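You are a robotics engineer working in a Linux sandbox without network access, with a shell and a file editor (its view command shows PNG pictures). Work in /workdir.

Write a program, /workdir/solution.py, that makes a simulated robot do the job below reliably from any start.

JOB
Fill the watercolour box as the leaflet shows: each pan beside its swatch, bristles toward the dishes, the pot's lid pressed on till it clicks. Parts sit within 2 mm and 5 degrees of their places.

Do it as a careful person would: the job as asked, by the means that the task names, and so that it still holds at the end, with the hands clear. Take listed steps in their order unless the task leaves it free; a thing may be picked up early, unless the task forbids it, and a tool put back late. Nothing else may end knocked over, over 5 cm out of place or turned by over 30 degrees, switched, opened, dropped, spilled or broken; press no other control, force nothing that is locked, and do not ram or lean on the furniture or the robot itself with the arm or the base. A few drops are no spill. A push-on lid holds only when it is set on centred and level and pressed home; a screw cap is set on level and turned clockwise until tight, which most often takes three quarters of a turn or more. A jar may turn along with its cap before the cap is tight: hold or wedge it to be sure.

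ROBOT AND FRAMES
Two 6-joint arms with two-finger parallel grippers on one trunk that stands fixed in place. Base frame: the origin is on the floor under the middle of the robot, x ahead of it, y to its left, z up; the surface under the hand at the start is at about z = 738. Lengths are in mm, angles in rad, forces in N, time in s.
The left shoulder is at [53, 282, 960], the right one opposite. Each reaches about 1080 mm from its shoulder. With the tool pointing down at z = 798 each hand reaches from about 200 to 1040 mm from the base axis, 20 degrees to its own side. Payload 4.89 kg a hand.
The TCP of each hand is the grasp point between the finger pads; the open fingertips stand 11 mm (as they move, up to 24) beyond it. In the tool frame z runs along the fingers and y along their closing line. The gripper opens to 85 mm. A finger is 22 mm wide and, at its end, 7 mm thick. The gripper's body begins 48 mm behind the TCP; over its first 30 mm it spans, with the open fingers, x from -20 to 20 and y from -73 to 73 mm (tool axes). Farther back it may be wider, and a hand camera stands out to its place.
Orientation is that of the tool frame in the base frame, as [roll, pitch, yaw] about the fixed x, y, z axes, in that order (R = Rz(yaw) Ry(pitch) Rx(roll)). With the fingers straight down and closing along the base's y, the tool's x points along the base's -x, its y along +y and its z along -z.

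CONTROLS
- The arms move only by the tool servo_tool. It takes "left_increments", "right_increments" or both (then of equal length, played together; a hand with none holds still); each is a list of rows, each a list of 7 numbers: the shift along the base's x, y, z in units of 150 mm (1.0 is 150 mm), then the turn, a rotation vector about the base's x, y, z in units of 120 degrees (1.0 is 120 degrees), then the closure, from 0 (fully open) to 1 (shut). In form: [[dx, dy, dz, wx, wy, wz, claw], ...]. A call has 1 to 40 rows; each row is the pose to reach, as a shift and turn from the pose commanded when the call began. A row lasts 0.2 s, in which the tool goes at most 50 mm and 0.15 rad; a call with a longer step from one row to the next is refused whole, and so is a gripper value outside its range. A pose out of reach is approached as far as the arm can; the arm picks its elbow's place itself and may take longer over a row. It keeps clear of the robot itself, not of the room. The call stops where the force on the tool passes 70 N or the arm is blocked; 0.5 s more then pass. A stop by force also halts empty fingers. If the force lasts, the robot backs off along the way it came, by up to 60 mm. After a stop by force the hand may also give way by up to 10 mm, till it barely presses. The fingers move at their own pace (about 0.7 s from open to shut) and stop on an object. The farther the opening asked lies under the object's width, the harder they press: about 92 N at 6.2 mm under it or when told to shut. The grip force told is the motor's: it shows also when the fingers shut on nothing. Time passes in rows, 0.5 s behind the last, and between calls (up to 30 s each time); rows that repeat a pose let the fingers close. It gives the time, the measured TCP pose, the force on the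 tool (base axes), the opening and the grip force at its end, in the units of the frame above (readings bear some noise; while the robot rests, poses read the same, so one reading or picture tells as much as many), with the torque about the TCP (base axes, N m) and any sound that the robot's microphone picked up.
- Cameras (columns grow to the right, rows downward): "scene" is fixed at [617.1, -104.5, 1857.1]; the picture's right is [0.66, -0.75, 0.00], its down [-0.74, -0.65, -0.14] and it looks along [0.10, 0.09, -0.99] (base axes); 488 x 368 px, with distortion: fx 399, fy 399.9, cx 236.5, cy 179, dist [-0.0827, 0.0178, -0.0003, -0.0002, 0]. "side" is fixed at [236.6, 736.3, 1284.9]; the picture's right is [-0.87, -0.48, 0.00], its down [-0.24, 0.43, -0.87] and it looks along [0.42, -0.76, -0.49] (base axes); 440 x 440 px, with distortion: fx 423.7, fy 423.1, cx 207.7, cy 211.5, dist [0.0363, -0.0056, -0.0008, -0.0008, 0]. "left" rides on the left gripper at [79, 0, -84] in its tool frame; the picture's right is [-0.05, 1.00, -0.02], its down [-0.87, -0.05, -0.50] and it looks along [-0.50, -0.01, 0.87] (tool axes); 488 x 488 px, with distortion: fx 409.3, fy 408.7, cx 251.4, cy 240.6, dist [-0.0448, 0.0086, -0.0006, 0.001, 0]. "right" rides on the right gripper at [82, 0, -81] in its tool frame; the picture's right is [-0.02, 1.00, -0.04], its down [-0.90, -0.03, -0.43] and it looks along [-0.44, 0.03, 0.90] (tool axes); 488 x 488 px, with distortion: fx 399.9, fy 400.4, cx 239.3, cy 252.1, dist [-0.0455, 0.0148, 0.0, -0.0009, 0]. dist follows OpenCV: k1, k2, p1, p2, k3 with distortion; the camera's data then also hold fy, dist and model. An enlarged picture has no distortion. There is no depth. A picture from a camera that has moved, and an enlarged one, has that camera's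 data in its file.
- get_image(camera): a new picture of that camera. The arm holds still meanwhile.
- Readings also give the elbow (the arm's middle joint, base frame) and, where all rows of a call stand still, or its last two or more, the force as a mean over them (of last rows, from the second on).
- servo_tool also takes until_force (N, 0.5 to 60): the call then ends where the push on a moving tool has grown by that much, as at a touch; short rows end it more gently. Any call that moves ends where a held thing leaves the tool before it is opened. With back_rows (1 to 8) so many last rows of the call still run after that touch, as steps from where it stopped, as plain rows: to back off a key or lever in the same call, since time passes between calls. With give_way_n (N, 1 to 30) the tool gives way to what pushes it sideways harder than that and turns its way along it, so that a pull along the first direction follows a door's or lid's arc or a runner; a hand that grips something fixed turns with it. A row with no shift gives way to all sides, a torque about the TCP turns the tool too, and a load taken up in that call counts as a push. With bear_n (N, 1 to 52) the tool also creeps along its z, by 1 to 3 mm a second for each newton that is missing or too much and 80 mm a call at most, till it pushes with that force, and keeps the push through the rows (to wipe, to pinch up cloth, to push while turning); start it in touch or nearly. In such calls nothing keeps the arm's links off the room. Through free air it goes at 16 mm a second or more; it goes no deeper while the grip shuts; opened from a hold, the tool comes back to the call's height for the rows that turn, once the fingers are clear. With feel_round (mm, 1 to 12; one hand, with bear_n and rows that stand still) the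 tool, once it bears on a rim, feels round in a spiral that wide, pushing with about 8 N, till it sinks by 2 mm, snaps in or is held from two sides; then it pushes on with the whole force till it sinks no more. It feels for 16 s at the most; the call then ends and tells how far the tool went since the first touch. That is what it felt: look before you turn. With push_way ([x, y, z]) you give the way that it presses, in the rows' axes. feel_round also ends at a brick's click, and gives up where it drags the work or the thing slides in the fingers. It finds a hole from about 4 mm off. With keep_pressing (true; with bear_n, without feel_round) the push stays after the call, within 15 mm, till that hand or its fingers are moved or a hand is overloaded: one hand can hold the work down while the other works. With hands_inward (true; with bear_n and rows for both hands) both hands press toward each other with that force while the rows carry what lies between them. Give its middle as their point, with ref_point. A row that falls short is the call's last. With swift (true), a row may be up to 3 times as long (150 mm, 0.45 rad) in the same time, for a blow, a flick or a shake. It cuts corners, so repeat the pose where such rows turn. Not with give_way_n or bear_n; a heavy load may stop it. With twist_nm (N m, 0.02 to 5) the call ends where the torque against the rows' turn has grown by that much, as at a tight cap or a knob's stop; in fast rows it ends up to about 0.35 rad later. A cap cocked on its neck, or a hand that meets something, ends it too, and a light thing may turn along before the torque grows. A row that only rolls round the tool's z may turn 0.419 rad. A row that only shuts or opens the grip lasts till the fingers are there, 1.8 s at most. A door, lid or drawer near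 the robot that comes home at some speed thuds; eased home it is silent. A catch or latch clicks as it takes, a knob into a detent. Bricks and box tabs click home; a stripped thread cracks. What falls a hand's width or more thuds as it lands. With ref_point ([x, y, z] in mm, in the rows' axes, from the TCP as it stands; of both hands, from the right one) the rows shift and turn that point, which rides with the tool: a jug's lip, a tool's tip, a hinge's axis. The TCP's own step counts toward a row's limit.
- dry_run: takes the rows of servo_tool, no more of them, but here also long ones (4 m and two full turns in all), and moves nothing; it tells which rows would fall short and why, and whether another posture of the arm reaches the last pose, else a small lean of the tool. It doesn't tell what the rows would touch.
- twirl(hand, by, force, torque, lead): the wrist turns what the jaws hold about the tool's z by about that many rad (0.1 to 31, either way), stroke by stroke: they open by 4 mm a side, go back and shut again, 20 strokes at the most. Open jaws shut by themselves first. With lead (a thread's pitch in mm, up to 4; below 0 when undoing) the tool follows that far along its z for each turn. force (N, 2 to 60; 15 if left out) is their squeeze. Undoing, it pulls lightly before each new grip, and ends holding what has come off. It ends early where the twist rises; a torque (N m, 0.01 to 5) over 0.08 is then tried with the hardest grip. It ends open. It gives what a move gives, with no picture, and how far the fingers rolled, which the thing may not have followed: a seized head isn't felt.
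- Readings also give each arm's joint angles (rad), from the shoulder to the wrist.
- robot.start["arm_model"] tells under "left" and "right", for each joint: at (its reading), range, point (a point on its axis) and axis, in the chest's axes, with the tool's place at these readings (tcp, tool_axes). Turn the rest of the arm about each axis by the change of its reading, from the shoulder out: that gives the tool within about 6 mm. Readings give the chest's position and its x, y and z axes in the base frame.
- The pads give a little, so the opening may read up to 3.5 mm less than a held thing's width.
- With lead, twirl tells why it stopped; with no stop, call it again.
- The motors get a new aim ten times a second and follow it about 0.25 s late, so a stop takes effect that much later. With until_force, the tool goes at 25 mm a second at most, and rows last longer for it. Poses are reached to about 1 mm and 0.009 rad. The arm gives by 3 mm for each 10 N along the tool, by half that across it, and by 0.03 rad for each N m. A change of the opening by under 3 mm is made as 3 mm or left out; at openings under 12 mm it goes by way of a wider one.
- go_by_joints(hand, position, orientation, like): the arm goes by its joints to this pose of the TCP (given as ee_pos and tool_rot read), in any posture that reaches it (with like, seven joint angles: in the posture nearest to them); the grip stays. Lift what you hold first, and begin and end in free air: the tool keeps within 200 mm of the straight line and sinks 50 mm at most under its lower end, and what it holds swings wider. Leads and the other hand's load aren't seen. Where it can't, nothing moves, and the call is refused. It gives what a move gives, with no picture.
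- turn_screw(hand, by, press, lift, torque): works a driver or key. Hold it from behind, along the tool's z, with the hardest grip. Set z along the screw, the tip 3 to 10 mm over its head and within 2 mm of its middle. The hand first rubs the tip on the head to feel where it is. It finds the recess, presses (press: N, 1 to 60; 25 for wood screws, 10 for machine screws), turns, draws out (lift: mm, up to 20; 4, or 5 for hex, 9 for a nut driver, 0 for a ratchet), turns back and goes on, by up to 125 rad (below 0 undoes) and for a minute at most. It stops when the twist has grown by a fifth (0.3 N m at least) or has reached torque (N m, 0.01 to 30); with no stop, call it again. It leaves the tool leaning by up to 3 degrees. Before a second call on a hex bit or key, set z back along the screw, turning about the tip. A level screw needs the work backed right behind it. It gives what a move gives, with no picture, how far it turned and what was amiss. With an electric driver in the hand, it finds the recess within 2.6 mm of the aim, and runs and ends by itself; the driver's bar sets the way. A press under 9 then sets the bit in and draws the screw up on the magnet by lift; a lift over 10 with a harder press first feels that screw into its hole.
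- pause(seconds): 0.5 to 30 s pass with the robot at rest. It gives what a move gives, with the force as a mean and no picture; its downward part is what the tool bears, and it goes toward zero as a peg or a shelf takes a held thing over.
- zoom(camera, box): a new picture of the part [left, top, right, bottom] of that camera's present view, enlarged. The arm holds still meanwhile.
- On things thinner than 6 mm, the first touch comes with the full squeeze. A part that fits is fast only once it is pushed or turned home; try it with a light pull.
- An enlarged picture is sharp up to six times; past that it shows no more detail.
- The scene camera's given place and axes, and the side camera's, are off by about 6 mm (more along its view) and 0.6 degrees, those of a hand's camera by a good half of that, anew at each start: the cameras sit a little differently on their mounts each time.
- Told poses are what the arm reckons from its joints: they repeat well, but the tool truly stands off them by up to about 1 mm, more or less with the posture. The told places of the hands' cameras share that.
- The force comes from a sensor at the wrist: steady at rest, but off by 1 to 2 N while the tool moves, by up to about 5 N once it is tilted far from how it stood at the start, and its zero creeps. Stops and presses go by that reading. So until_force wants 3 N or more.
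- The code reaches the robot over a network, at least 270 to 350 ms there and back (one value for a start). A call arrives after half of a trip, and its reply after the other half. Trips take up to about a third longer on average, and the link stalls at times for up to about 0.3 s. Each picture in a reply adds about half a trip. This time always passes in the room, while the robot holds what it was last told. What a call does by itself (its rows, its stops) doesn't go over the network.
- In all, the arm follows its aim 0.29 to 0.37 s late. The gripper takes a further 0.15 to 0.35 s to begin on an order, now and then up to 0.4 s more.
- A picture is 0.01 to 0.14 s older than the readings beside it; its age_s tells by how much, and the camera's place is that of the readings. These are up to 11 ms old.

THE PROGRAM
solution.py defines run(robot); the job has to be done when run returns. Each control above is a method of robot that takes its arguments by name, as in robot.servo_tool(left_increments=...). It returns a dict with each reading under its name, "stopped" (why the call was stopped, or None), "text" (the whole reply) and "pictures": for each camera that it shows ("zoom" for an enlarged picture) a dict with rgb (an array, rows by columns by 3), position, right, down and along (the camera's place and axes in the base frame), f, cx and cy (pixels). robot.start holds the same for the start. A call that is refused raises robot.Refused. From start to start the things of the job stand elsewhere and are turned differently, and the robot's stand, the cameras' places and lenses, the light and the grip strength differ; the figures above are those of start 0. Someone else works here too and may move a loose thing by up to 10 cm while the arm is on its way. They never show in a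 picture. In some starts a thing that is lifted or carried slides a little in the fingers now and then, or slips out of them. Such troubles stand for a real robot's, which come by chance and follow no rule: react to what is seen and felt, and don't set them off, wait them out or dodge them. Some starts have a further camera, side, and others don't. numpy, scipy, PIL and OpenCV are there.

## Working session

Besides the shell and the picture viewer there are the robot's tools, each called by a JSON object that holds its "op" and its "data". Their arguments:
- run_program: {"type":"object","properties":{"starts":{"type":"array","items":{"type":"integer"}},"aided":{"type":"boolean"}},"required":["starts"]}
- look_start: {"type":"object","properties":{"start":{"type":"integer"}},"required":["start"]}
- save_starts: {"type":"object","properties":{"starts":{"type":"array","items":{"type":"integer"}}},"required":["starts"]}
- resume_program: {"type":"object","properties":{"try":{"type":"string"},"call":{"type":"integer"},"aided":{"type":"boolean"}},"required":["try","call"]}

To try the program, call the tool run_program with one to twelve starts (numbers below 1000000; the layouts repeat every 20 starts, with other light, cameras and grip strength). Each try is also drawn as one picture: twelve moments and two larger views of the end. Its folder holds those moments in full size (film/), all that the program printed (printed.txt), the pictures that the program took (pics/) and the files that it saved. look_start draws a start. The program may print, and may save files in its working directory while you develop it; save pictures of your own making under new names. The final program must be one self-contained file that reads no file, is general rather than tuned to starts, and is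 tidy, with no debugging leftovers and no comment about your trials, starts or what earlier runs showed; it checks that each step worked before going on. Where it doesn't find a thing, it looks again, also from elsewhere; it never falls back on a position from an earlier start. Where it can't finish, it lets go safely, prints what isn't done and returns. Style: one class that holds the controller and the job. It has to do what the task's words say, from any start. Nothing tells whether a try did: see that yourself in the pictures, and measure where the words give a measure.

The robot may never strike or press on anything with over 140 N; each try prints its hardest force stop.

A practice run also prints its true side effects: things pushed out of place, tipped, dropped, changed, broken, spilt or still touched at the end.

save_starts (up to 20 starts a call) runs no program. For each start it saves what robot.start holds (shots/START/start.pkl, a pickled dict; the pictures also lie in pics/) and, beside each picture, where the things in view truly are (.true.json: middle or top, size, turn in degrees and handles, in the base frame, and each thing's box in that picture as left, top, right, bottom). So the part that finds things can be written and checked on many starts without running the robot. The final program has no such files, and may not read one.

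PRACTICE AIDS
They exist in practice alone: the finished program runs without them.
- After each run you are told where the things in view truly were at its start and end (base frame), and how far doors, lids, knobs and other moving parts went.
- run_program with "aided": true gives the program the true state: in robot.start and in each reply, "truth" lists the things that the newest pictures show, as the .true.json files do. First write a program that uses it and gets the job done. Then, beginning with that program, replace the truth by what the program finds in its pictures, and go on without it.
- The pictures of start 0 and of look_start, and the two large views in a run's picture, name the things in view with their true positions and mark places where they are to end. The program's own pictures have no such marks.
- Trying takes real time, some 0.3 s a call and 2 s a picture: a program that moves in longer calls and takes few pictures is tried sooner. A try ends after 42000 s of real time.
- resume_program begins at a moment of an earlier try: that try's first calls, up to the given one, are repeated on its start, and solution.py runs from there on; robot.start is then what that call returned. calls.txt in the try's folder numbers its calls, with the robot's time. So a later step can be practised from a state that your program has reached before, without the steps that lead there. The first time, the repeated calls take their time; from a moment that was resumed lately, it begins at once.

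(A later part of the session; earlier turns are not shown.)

```bash
cd /workdir && sed -n 1010,1340p solution.py
```

```text
        def refined(pose):
            result = self.fit(kind, pose, views, CLOSE, solids=solids)
            if kind == "pan":
                result.paint = self.paint(result.pose, views, solids)
            elif kind != "rail":
                result.pose = unspun(result.pose, 1 if kind == "brush" else 2)
            return result

        found = refined(guess)
        if kind == "pan":
            # On its side, a pan's shaded bottom is as dark as paint, so the edges count too.
            weight = 0 if upward(found.pose)[2] else 3
            return max(found, refined(found.pose @ OVER), key=lambda pan: weight * pan.support
                       - (0.85 if pan.paint is None else pan.paint.min()))
        butt = (2 * HALF["brush"][1] - HANDLE_LENGTH) * self.scale
        by_cells = [shift(0, way * PITCH * self.scale, 0) for way in (1, 1, -1, -1)]
        changes = {"brush": [shift(0, butt, 0) @ turn(0, 0, np.pi)], "rail": [OVER] + by_cells}
        for change in changes.get(kind, [OVER]):
            other = refined(found.pose @ change)
            if all((other.support - luck) * other.count > (found.support - luck) * found.count + 8
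                   for luck in ((0.35,) if kind == "brush" else (0.12, 0.5))):
                found = other
        return found

    def sightings(self, kind, views):
        """Where a part of this kind may be, the likeliest first: (pose, the eye that saw it)."""
        _, mat, top = self.levels()
        lyings, hits, distinct = [np.eye(4), turn(np.pi / 2, 0, 0), turn(0, np.pi / 2, 0)], [], []
        for view, lying in product(views, lyings[:{"pan": 3, "pot": 2}.get(kind, 1)]):
            box_in_sight = self.shows(view, self.edges("box", self.box, view.pose[:3, 3])[0]).any()
            for level in (mat - 5, top + 9)[:1 + box_in_sight]:
                resting = shift(0, 0, level - self.lowest(self.body(kind, lying))) @ lying
                spotted = (self.spot_brushes(level + 12, view) if kind == "brush"
                           else self.spot(kind, resting, view, 2.5 if kind == "rail" else 1.25))
                hits += [(score * self.tinted(kind, pose, [view]), pose, view.pose[:3, 3])
                         for score, pose in spotted[:80] if self.in_box(pose) == (level > top)]
        for score, pose, eye in sorted(hits, key=lambda hit: -hit[0])[:600]:
            if score > 0.15 and not any(self.alike(kind, pose, other, 6) for other, _ in distinct):
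                distinct.append((pose, eye))
        return distinct

    def restings(self, kind, pose, eye, wide):
        """The poses along a line of sight in which a part could lie; if wide, tilted ones too."""
        solids, (table, _, top), up = self.obstacles(), self.levels(), upward(pose)
        crest, step = apply(pose, up * self.half(kind)), (2 if wide else 1) * self.scale * 10 / 3
        ray = (crest - eye) / (crest[2] - eye[2])
        for one, two in product((0, 1.4, -1.4) if wide else (0,), repeat=2):
            tilt = (one * np.roll(up, 1) + two * np.roll(up, 2)) * self.leeway(kind, wide)[3:]
            lying = shift(*crest) @ turn(*pose[:3, :3] @ tilt) @ shift(*-crest) @ pose
            for level in np.arange(table, top + 45, step):
                guess = shift(*ray * (level - self.lowest(self.body(kind, lying)))) @ lying
                sunk, raised = 7 * self.in_box(guess), 9 * (kind == "brush")
                if -sunk - step / 2 < self.gap(self.body(kind, guess), solids) < raised + step / 2:
                    yield guess

    def locate(self, kind, guesses, views, wide, solids):
        """The best fit of a part from these guesses; a wide search goes on from there."""
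        spread = self.leeway(kind, wide)
        for _ in range(3 if wide else 1):
            best = strongest(self.fit(kind, guess, views, spread, guess[:3, :3], solids)
                             for guess in guesses)
            guesses = [best.pose] * 3
        return self.measure(kind, best.pose, views, solids) if best.support > 0.3 else best

    def candidates(self, kind, sightings, views, wide):
        """Parts measured at the best sightings that nothing known accounts for, while any lack."""
        lacking = self.missing(kind)
        tries, found = 25 + 2 * lacking, []
        for pose, eye in sightings:
            if not tries or not self.missing(kind):
                return
            known = self.parts if wide else self.parts + found
            on_mat = [solid for part in known if not self.in_box(part.pose)
                      for solid in self.body(part.kind, part.pose)]
            if self.hidden(eye, pose[None, :3, 3], on_mat)[0] or any(
                    self.alike(kind, pose, part.pose, 4) for part in known):
                continue
            near, solids = self.views_on(pose, views), self.things()
            guesses = list(self.restings(kind, pose, eye, wide))
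            if guesses and len(near) > 1:
                tries -= 1
                part = self.locate(kind, guesses, near, wide, solids)
                if (part.support > 0.4 and part.evidence > 30
                        and self.tinted(kind, part.pose, near, solids) > 0.75):
                    lacking -= not self.doubles(part, self.parts + found)
                    tries = tries if lacking > 0 else min(tries, 5)
                    found.append(part)
                    yield part

    def admit(self, part):
        """List a part if one of its kind is missing and there is room for it."""
        sunk = shift(0, 0, (12 if part.kind in ROUND else 5) * self.in_box(part.pose))
        middle = [(pose, np.minimum(half, 50)) for pose, half in self.body(part.kind, part.pose)]
        free = self.gap(middle, self.obstacles(), sunk) > -4.5
        if free and self.missing(part.kind) and not self.doubted(part):
            self.parts.append(part)

    def discover(self, views):
        """List the missing parts that the views show: plain cases first, then the best others."""
        sightings = {kind: self.sightings(kind, views) for kind in COUNT if self.missing(kind)}
        unsure = []
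        for wide, kind in product((False, True), sightings):
            for part in self.candidates(kind, sightings[kind], views, wide):
                if part.support > 0.62:
                    self.admit(part)
                else:
                    unsure.append(part)
        for part in sorted(unsure, key=lambda result: -result.evidence):
            self.admit(part)

    def find_stand(self, views):
        """Look for the stand under the brushes, so that the fingers can keep clear of it."""
        fits = []
        for part in self.parts:
            for x, yaw in product((BRUSH_X, -BRUSH_X), (0, np.pi)) if part.kind == "brush" else ():
                guess = levelled(part.pose) @ shift(x * self.scale, 0, 0) @ turn(0, 0, yaw)
                guess[2, 3] = self.levels()[1]
                fits.append(self.fit("stand", guess, self.views_on(guess, views),
                                     [3, 6, 0.5, 0, 0, 0.05], solids=self.things()))
        if fits and strongest(fits).support > 0.25:
            self.stand = [block(strongest(fits).pose, *span, self.scale) for span in REST_SPANS]

    def sweep(self, stagger=0):
        """Overlapping pictures of the table round the box."""
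        views = []
        for hand in sorted(SIDE, key=lambda name: name != self.hand):
            for column, y in enumerate((60, 200, 320, 440)):
                rows = (-280, -170, -60, 50, 160)[:4 if column == 0 else 5]
                for x in rows[::1 if column % 2 else -1]:
                    point = apply(self.mat, [x - stagger, (y + stagger) * SIDE[hand] - 40, -18])
                    views += self.look(hand, point, 290, lean=-6 * DEG)
        return views

    def handy(self, point):
        """The hand that is best placed for a point; the one at work is preferred."""
        return min(SIDE, key=lambda hand: max(780, norm(self.outward(hand, point)))
                   - 0.3 * SIDE[hand] * point[1] + 130 * (hand != self.hand))

    def search(self, part):
        """Strike a lost part from the list and look for it round its last place."""
        self.strike(part)
        point = np.r_[part.pose[:2, 3], self.levels()[1]]
        hand, views = self.handy(point), []
        for x, y in ((0, 0), (-70, -70), (-70, 70), (60, 70), (60, -70)):
            views += self.look(hand, point + [x, y, 0], 290, lean=-12 * DEG)
        self.take_stock(views)

    def recognise(self, part, views, enough):
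        """Measure a part anew if enough of its edges are found; returns the share that was."""
        solids = self.things(but=part)
        found = self.locate(part.kind, [part.pose], views, False, solids)
        if found.support < 0.6:
            rough = self.locate(part.kind, [part.pose], views, True, solids)
            found = rough if rough.support > found.support + 0.08 else found
        if found.support > enough:
            part.pose, part.paint = found.pose, found.paint
        return found.support

    def inspect(self, part):
        """Measure a part from close by; returns whether it is still about where it was."""
        point, long = part.pose[:3, 3], part.kind in LONG
        hand, views = self.handy(point), []
        for angles in ((0, 0, 20), (0, 0, -20), (0, 28, 0), (60, 0, -10), (-60, 0, 10),
                       (0, -18, 14), (0, -18, -14)):
            views += self.look(hand, point, 240 if long else 175, *np.multiply(angles, DEG),
                               self.corners(part.kind, part.pose, 12) if long else None)
            if len(views) < 2 + long:
                continue
            if self.in_box(part.pose):
                self.track_box(views)
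            enough = 0.58 if len(views) == 2 else 0.45
            support = self.recognise(part, views, enough)
            if not 0.3 < support <= enough:
                return support > enough
        return False

    # ------------------------------------------------------------------ planning

    def grips(self, part, target):
        """Ways to hold a part that suit how it lies and how it is to end: (cost, pose, width).

        The pose is the tool's in the part's frame. A part that is to be rolled by a quarter
        turn is held slantwise, so that the fingertips stay above both of its resting faces."""
        half, up, next_up = self.half(part.kind), upward(part.pose), upward(target)
        rolled = up @ next_up < 0.5
        spun = part.kind in ROUND and up[2] != 0 and not rolled
        for yaw in np.arange(0, 360, 15 if spun else 90) * DEG:
            closing = turn(*up * yaw)[:3, :3] @ np.roll(up, 1)
            width = 2 * (half[0] if spun else np.abs(closing) @ half)
            if width > 60 or abs(closing @ next_up) > 0.1:
                continue
            along = next_up if rolled else np.cross(up, closing) * np.sign(closing.sum() + 0.01)
            if rolled:
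                choices = [(abs(slant - 45) / 20, slant, 1.8, 0) for slant in (45, 36, 54, 28, 62)]
            else:
                heights = GRIP_HEIGHTS[part.kind] if up[2] > 0 else (4, 9, 13)
                choices = [(abs(slant) / 5 + 5 * i + 0.3 * j, slant, height * self.scale, offset)
                           for slant in (0, 12, -12, 24, -24) for i, height in enumerate(heights)
                           for j, offset in enumerate(GRIP_OFFSETS.get(part.kind, [0]))]
            for cost, slant, height, offset in choices:
                ahead = -np.cos(slant * DEG) * up - np.sin(slant * DEG) * along
                side = np.cross(closing, ahead)
                tip = sum((height - np.abs(way) @ half + PAD_HALF_WIDTH * abs(side @ way)) * way
                          for way in ([up, next_up] if rolled else [up]))
                pose = shift(*(tip + offset * self.scale * along - self.fingertip(width) * ahead))
                pose[:3, :3] = np.transpose([side, closing, ahead])
                yield cost, pose, width

    def room(self, hand, pose, width, solids):
        """The clearance that the open fingers can have round a part, and the opening for it."""
        best = (-np.inf, width)
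        for margin in (4.5, 3, 2, 1.2):
            if best[0] >= margin:
                break
            gripper = self.gripper(hand, width + 2 * margin) + self.fingers(width)[:2]
            gap = self.gap(gripper, solids, pose)
            if gap > 0:
                gap = self.gap(gripper, solids, shift(0, 0, 3.5) @ pose)
            best = max(best, (min(gap, margin), width + 2 * margin))
        return best

    def strain(self, hand, pose):
        """How awkward a pose is for an arm: far out, or with the camera turned outward."""
        out = self.outward(hand, apply(pose, WRIST))
        return 1 + unit(out) @ pose[:3, 0] + max(0, norm(out) - 860) / 40

    def staleness(self, pose):
        """How often a grip has been tried at this spot; the very same pose counts for more."""
        steps = [inv(tried) @ pose for tried in self.tried_grips
                 if norm(tried[:3, 3] - pose[:3, 3]) < 30]
        return sum(3 + 1.5 * (step[0, 0] > 0.99) for step in steps
                   if abs(step[1, 1]) > 0.95 and norm(apply(step, TIP) - TIP) < 10)

    def access(self, hand, pose, width, solids, leans=(0,)):
        """How the hand can get to a pose, leaning outward if it has to, or None."""
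        out, tip = self.outward(hand, pose[:3, 3]), apply(pose, [0, 0, self.fingertip(width)])
        for lean in np.multiply(leans, DEG):
            tipped = shift(*tip) @ turn(*np.cross(unit(out), [0, 0, lean])) @ shift(*-tip)
            leaning = shift(0, 0, 6 * lean) @ tipped @ pose
            if self.strain(hand, leaning) < 5 and self.posture(hand, leaning) is not None:
                room, opening = self.room(hand, leaning, width, solids)
                if room > -0.3 and all(self.posture(hand, near, 0.1) is not None
                                       for near in (shift(0, 0, 40) @ leaning, leaning @ HOVER)):
                    return SimpleNamespace(pose=leaning, opening=opening,
                                           cost=40 * lean + max(0, 3 - room) ** 2)
        return None

    def plan(self, part, targets):
        """The easiest way to take a part to one of the targets, or None."""
        solids, tried, options = self.obstacles(but=part), {}, []

        def access(option, pose, leans):
            key = (option.hand, len(leans), *pose[:3].round(2).ravel())
            if key not in tried:
                tried[key] = self.access(option.hand, pose, option.width, solids, leans)
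            return tried[key]

        for (cost, grip, width), hand in product(self.grips(part, targets[0]), SIDE):
            take = part.pose @ grip
            cost += (hand != self.hand) + self.strain(hand, take) + self.staleness(take)
            options += [SimpleNamespace(part=part, hand=hand, grip=grip, width=width, target=target,
                                        cost=cost + self.strain(hand, target @ grip))
                        for target in targets]
        best = None
        for option in sorted(options, key=lambda option: option.cost):
            if best and option.cost >= best.cost:
                break
            option.take = access(option, part.pose @ option.grip, (0, 3, 6, 10))
            leave = option.take and access(option, option.target @ option.grip, (0,))
            if leave:
                option.cost += option.take.cost + leave.cost
                best = option if not best or option.cost < best.cost else best
        return best

    def stagings(self, part, lying):
        """Poses at free places on the mat, between the arms, in which to set a part down."""
        solids = self.things(but=part)
        low, high = np.multiply(MAT_SPAN, self.scale)
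        spots = apply(self.mat, list(product(np.arange(low[0] + 30, high[0] - 30, 15),
                                             np.arange(low[1] + 30, high[1] - 30, 15), [high[2]])))
        spots[:, 2] -= self.lowest(self.body(part.kind, lying))
        reach = np.maximum(*(norm(self.outward(hand, spots), axis=1) for hand in SIDE))
        poses, taken = [], []
        for spot in spots[reach.argsort()]:
            if len(taken) < 4 and all(norm(spot - other) > 70 for other in taken):
                turned = [placed(self.mat @ turn(0, 0, yaw * DEG) @ lying, spot)
                          for yaw in range(0, 360, 30)]
                free = [pose for pose in turned
                        if self.gap(self.body(part.kind, pose), solids) > 17]
                poses, taken = poses + free, taken + [spot] * bool(free)
        return poses

    def detour(self, part):
        """A plan that rolls a tipped part toward upright or sets a part down at a handier place."""
        up, plans = upward(part.pose), []
        ways = [up] if up[2] > 0 else [np.eye(3)[2], up] if up[2] == 0 else [
            *(way * np.eye(3)[np.argmin(HALF[part.kind][:2])] for way in (1, -1)), up]
        for way in ways:
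            targets = [pose for pose in self.stagings(part, facing_up(way)) if way is not up
                       or norm(between(pose, part.pose) * [1, 1, 1, 60, 60, 60]) > 40]
            plan = targets and self.plan(part, targets)
            if plan:
                plan.cost += 12 * (way is up)
                plans.append(plan)
        return min(plans, default=None, key=lambda plan: plan.cost)

    def way_round(self, part):
        """A detour for a part, or else for a loose one beside it that may keep the fingers off."""
        def apart(other):
            return self.gap(self.body(part.kind, part.pose), self.body(other.kind, other.pose))

        for other in sorted(self.loose(), key=apart):
            plan = apart(other) < 14 and self.detour(other)
            if plan:
                return plan
        return None

    # ------------------------------------------------------------------ handling

    def pick(self, plan):
        """Take a part, after a last look that it is still there."""
        hand, part, take = plan.hand, plan.part, inv(plan.part.pose) @ plan.take.pose
        self.tried_grips.append(part.pose @ plan.grip)
        self.make_room(hand)
        self.opening[hand] = plan.take.opening
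        self.travel(hand, part.pose @ take @ HOVER)
        view = self.snap(hand, self.corners("rail", part.pose) if part.kind == "rail" else None)
        found = self.fit(part.kind, part.pose, [view], [1.5, 1.5, 0.2, 0.004, 0.004, 0.03],
                         solids=self.things(but=part))
        if found.support < 0.4:
            self.decoys.append(part.pose)
```

```bash
cd /workdir && sed -n 1340,1644p solution.py
```

```text
            self.decoys.append(part.pose)
            raise RuntimeError(f"the {part.kind} is no longer where it was")
        part.pose = found.pose
        if self.move(hand, part.pose @ take, 3.5, until_force=7):
            raise RuntimeError(f"the fingers met something on their way to the {part.kind}")
        self.settle(hand, part.pose @ take, [TIP])
        width = self.jaws(hand, plan.width - SQUEEZE)
        if not self.gripping(hand) or width > plan.width + 1.5:
            raise RuntimeError(f"the fingers did not close on the {part.kind}")
        pose = inv(self.tool(hand)) @ part.pose
        squared = turn(*np.cross(pose[:3, :3] @ plan.grip[:3, 1], [0, 1, 0])) @ pose
        centred = placed(squared, pose[:3, 3] * [1, 0, 1])
        self.held = SimpleNamespace(hand=hand, part=part, width=plan.width, pose=centred)
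        self.move(hand, shift(0, 0, 24) @ self.tool(hand), 7)

    def check_load(self, view):
        """Measure how the part sits between the fingers."""
        hand, kind = self.held.hand, self.held.part.kind
        tool = view.pose @ inv(self.mount[hand] @ self.mount_error[hand])
        firm, slid = (
            self.fit(kind, tool @ self.held.pose, [view], spread, tool[:3, :3], self.things())
            for spread in ([0.6, 0.3, 0.25, 0.005, 0.02, 0.005], [4, 0.3, 3, 0.005, 0.2, 0.005]))
        found = slid if slid.support > firm.support + 0.15 else firm
        if found.support < 0.4:
            raise RuntimeError(f"the {kind} cannot be made out in the fingers")
        self.held.pose = inv(tool) @ found.pose

    def release(self):
        """Open as far as there is room, and draw the fingers up."""
        hand, part, width = self.held.hand, self.held.part, self.held.width
        part.pose = self.tool(hand) @ self.held.pose
        _, opening = self.room(hand, shift(0, 0, 2) @ self.tool(hand), width, self.obstacles())
        self.held = None
        self.jaws(hand, opening)
        self.move(hand, shift(0, 0, 30) @ self.tool(hand), 5)

    def tip_in(self, target, sink):
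        """Dip a corner of a rail into its pocket, slide it to the walls and lay the rail level."""
        half = self.half("rail")
        foot = placed(self.box, apply(target, [0, 0, -half[2]]))
        for slide, height, dip in ((1.8, 5, 1.7), (1.8, 0.3, 1.7), (-0.6, 0.3, 1.7), (-0.9, -3, 0)):
            tipped = shift(slide, slide, sink + height) @ turn(dip / half[1], -dip / half[0], 0)
            self.move(self.held.hand, foot @ tipped @ inv(foot) @ target @ inv(self.held.pose), 1.2,
                      until_force=8)

    def lower(self, target, sink):
        """Lower the held part toward a target till it bears; returns how much too high it is."""
        hand, kind, goal = self.held.hand, self.held.part.kind, target @ inv(self.held.pose)
        above = shift(0, 0, sink + 2.5) @ goal
        if self.room(hand, shift(0, 0, 2.5) @ goal, self.held.width, self.obstacles())[0] < -0.5:
            raise RuntimeError(f"the {kind} sits badly in the fingers")
        if kind == "rail" and sink:
            self.tip_in(target, sink)
        elif not self.move(hand, above, 3, until_force=7):
            self.settle(hand, above, self.corners(kind, self.held.pose))
        self.move(hand, shift(0, 0, -4.5) @ goal, 1.2, until_force=8)
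        return self.tool(hand)[2, 3] - goal[2, 3]

    def put(self, target, sink):
        """Set the held part down at a target, sunk by so much into the box or else on the mat."""
        hand, kind, in_box = self.held.hand, self.held.part.kind, inv(self.box) @ target
        self.travel(hand, shift(0, 0, sink + 10) @ target @ inv(self.held.pose))
        for offset in ((0, 0), (0, 0), (0.8, 0), (-0.8, 0), (0, 0.8), (0, -0.8)):
            view = self.snap(hand)
            self.check_load(view)
            if sink:
                view.fingers += self.load(hand, self.tool(hand))
                self.track_box([view])
            height = self.lower(shift(*offset, 0) @ self.box @ in_box, sink)
            if height < (1.3 if sink and kind in ("rail", "dish", "pot") else 3):
                return self.release()
            self.move(hand, shift(0, 0, max(4, sink + 9 - height)) @ self.tool(hand), 6)
        raise RuntimeError(f"the {kind} does not go in")

    def poise(self, point, yaw=0.0):
        """Bring the nearer hand's fingertips close over a point; returns the hand and its pose."""
        pose = shift(*point) @ turn(0, 0, yaw) @ DOWN @ shift(0, 0, -8 - self.fingertip(15))
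        hand = min(SIDE, key=lambda name: norm(self.outward(name, point)))
        way = self.access(hand, pose, 6, self.obstacles(), range(0, 46, 3))
        if not way:
            raise RuntimeError("the fingertips cannot get to the part")
        self.make_room(hand)
        self.opening[hand] = way.opening
        self.travel(hand, way.pose)
        return hand, way.pose

    def drag(self, part):
        """Draw a part into reach, or else sideways from the box, with the fingertips on its top."""
        yaw = np.arctan(np.tan(heading(unspun(part.pose, 1))))
        top = apply(part.pose, upward(part.pose) * self.half(part.kind))
        out = min((self.outward(name, top) for name in SIDE), key=norm)
        away = turn(0, 0, yaw)[:3, 0]
        away *= np.sign(away @ (part.pose - self.box)[:3, 3])
        point, stroke = (top, -25 * unit(out)) if norm(out) > 900 else (top + 6 * away, 16 * away)
        hand, over = self.poise(point, yaw)
        if not self.move(hand, shift(0, 0, -22) @ over, 1.25, until_force=4):
            raise RuntimeError(f"the fingertips missed the {part.kind}")
        self.move(hand, shift(*stroke) @ self.tool(hand), 0.7, bear_n=4, push_way=[0, 0, -1])
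        part.pose = shift(*stroke) @ part.pose
        self.move(hand, shift(0, 0, 30) @ self.tool(hand), 5)

    def press_lid(self, lid):
        """Press the lid home with the fingertips, ever harder, till it clicks."""
        hand, over = self.poise(apply(lid.pose, self.half("lid") * [0, 0, 1]))
        for force in (20, 35, 47, 54):
            if not self.clicked:
                self.move(hand, shift(0, 0, -48) @ over, 1.25, until_force=force)
        self.move(hand, over, 3)
        self.pressings += 1

    def recover(self):
        """After a failed step: get the hand empty and clear of the work."""
        hand = self.hand
        if self.held and not self.gripping(hand):
            part = self.held.part
            part.pose, self.held = self.tool(hand) @ self.held.pose, None
            self.move(hand, shift(0, 0, 30) @ self.tool(hand), 6)
            self.search(part)
        elif self.held:
            self.set_aside()
        elif self.lowest(self.gripper(hand), self.tool(hand)) < TABLE_GUESS + 70:
            if self.gripping(hand):
                self.jaws(hand, self.reading[hand + "_width"] + 5)
            self.move(hand, shift(0, 0, 30) @ self.tool(hand), 6)

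    def set_aside(self):
        """Set the held part down on a free place if there is a way to one, else where it is."""
        hand, part = self.held.hand, self.held.part
        self.move(hand, shift(0, 0, 20) @ self.tool(hand), 6)
        now = self.tool(hand) @ self.held.pose
        for target in sorted(self.stagings(part, facing_up(upward(now))),
                             key=lambda pose: norm(between(now, pose)[3:])):
            goal = target @ inv(self.held.pose)
            if self.access(hand, shift(0, 0, 4) @ goal, self.held.width, self.obstacles()):
                self.travel(hand, shift(0, 0, 25) @ goal)
                break
        drop = self.lowest(self.load(hand, self.tool(hand))) - self.levels()[0] + 5
        self.move(hand, shift(0, 0, -drop) @ self.tool(hand), 1.5, until_force=5)
        self.release()

    # ------------------------------------------------------------------ the job

    def offset(self, part, seat):
        """How far a part's middle is from its place in a seat, in the box's axes."""
        return apply(inv(self.box), part.pose[:3, 3]) - seat.place

    def targets(self, seat):
        """The poses in which a part fills a seat, allowing for the play of its rail or pot."""
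        base = seat.base and seat.base.part
        play = self.offset(base, seat.base) * [0.5, 0.5, 0] if base else 0
        step = 15 if seat.kind in ROUND else 360 if seat.kind == "brush" else 180
        return [self.box @ shift(*(seat.place + play)) @ turn(0, 0, yaw * DEG)
                for yaw in range(0, 360, step)]

    def seated(self, part, seat, tilt=3 * DEG):
        """Whether the part's measured pose is that of the seat, with no end standing proud."""
        offset, yaw = self.offset(part, seat), heading(inv(self.box) @ part.pose)
        proud = offset[2] + np.abs(part.pose[2, :2]) @ self.half(part.kind)[:2]
        level = part.pose[2, 2] > np.cos(tilt) and -4 < proud < 2.7
        if seat.kind == "brush":
            return level and norm(offset[:2]) < 1.4 and abs(yaw) < 4 * DEG
        square = seat.kind in ROUND or abs(np.sin(yaw)) < 4 * DEG
        return level and square and norm(offset[:2]) < 1.8

    def unfilled(self):
        return [seat for seat in self.seats.values() if seat.part is None]

    def loose(self):
        used = [id(seat.part) for seat in self.seats.values()]
        return [part for part in self.parts if id(part) not in used]

    @staticmethod
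    def match(seats, parts):
        """The pans among the parts, under the names of the cells whose swatches suit them best."""
        cells = [seat for seat in seats if seat.kind == "pan"]
        pans = [part for part in parts if part.kind == "pan"]
        costs = np.minimum(0.27, [[0.2 if pan.paint is None else norm(pan.paint - cell.colour)
                                   for pan in pans] for cell in cells])
        return {cells[i].name: pans[j] for i, j in zip(*linear_sum_assignment(costs ** 2))}

    def choose(self, seat):
        """The loose part that belongs in a seat, or None if it has not been found."""
        if seat.kind == "pan":
            return self.match(self.unfilled(), self.loose()).get(seat.name)
        twins = [twin for twin in self.unfilled() if twin.kind == seat.kind and twin is not seat]
        spare = [part for part in self.loose()
                 if part.kind == seat.kind and not any(self.seated(part, twin) for twin in twins)]
        return min(spare, default=None, key=lambda part: norm(self.offset(part, seat)))

    def deliver(self, part, seat):
        """Put a part in its seat; without a seat or a way to it, get it to a better place."""
        direct = seat and upward(part.pose)[2] > 0 and self.plan(part, self.targets(seat))
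        plan = direct or self.way_round(part)
        if plan:
            self.pick(plan)
            self.put(plan.target, SINK[part.kind] * self.scale if direct else 0)
        else:
            self.drag(part)

    def strays(self, seat):
        """The parts, but for the one that a seat wants, that lie in the box out of their place."""
        chosen = [(self.choose(other), other) for other in self.unfilled()]
        kept = [id(part) for part, home in chosen
                if part and (home is seat or self.seated(part, home))]
        return [part for part in self.loose() if self.in_box(part.pose) and id(part) not in kept]

    def advance(self, seat):
        """Do the next thing that a seat needs."""
        part = max(self.strays(seat), default=self.choose(seat), key=lambda stray: stray.pose[2, 3])
        if part is None:
            self.take_stock(self.sweep(self.random.uniform(-40, 40)))
            self.decoys.clear()
        elif not self.inspect(part) or self.doubted(part):
            self.decoys.append(part.pose)
            self.search(part)
        elif any(stray is part for stray in self.strays(seat)):
            self.deliver(part, None)
        elif self.choose(seat) is part:
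            if not self.seated(part, seat):
                self.deliver(part, seat)
            elif seat.kind != "lid" or self.clicked or self.pressings > 2:
                seat.part = part
            else:
                self.press_lid(part)
                if not self.clicked and self.pressings < 3:
                    self.deliver(part, seat)

    def take_stock(self, views):
        """Go through the views: reopen upset seats, strike lost parts and find missing ones."""
        self.track_box(views)
        seats = {id(seat.part): seat for seat in self.seats.values()}
        for part in self.parts:
            near, seat = self.views_on(part.pose, views), seats.get(id(part))
            if len(near) < 3 or (seat and seat.kind in ("rail", "pot")):
                continue
            known, support = part.pose, self.recognise(part, near, 0.45)
            if seat and support > 0.4 and self.seated(part, seat, 8 * DEG):
                part.pose = known
            elif seat:
                print(f"{seat.name}: to be looked at again")
                seat.part = None
            elif support < 0.33:
                self.strike(part)
        self.discover(views)

    def review(self):
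        """Look the full box over and reopen each seat whose part is not right."""
        hand, views = self.handy(self.box[:3, 3]), []
        for y, sway in product((-120, -40, 40), (-20, 20)):
            views += self.look(hand, apply(self.box, [0, y, 10]), 220, 0, -12 * DEG, sway * DEG)
        self.take_stock(views)
        for name, pan in self.match(self.seats.values(), self.parts).items():
            if self.seats[name].part is not pan:
                self.seats[name].part = None

    def prepare(self):
        self.withdraw()
        self.lay_out(self.calibrate())
        views = self.sweep()
        self.discover(views)
        self.find_stand(views)

    def withdraw(self):
        self.recover()
        for hand in sorted(SIDE, key=lambda name: name != self.hand):
            self.park(hand)

    def attempt(self, name, step, tries=1):
        """Take a step, recovering after each failure; returns whether it got through."""
        for _ in range(tries):
            for action in (step, self.recover, self.recover, self.recover):
                try:
                    action()
                except (RuntimeError, ValueError, self.robot.Refused) as trouble:
                    print(f"{name}: {trouble}")
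                    continue
                if action is step:
                    return True
                break
        return False

    def fill(self):
        """Work at the first empty seat till none is left; False if one uses up its turns."""
        while self.unfilled():
            seat = self.unfilled()[0]
            seat.turns += 1
            if seat.turns > 30:
                return False
            self.attempt(seat.name, partial(self.advance, seat))
        return True

    def run(self):
        going, reviewed = self.attempt("survey", self.prepare, 5), None
        while going and self.fill() and reviewed != len(self.tried_grips):
            going, reviewed = self.attempt("review", self.review, 5), len(self.tried_grips)
        undone = [seat.name for seat in self.unfilled()] if self.seats else ["the whole box"]
        if not undone and not self.clicked:
            undone.append("the lid is pressed on, but no click was heard")
        if not self.attempt("withdrawal", self.withdraw, 5):
            undone.append("clearing the hands")
        print("Not done: " + ", ".join(undone) if undone else "The box is filled.")


def run(robot):
    BoxFiller(robot).run()
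```

```bash
cd /workdir && cp solution.py dev/sol_034.py && md5sum solution.py
```

```text
b8ca3d3a619adbb33328b46e42485e40  solution.py
```

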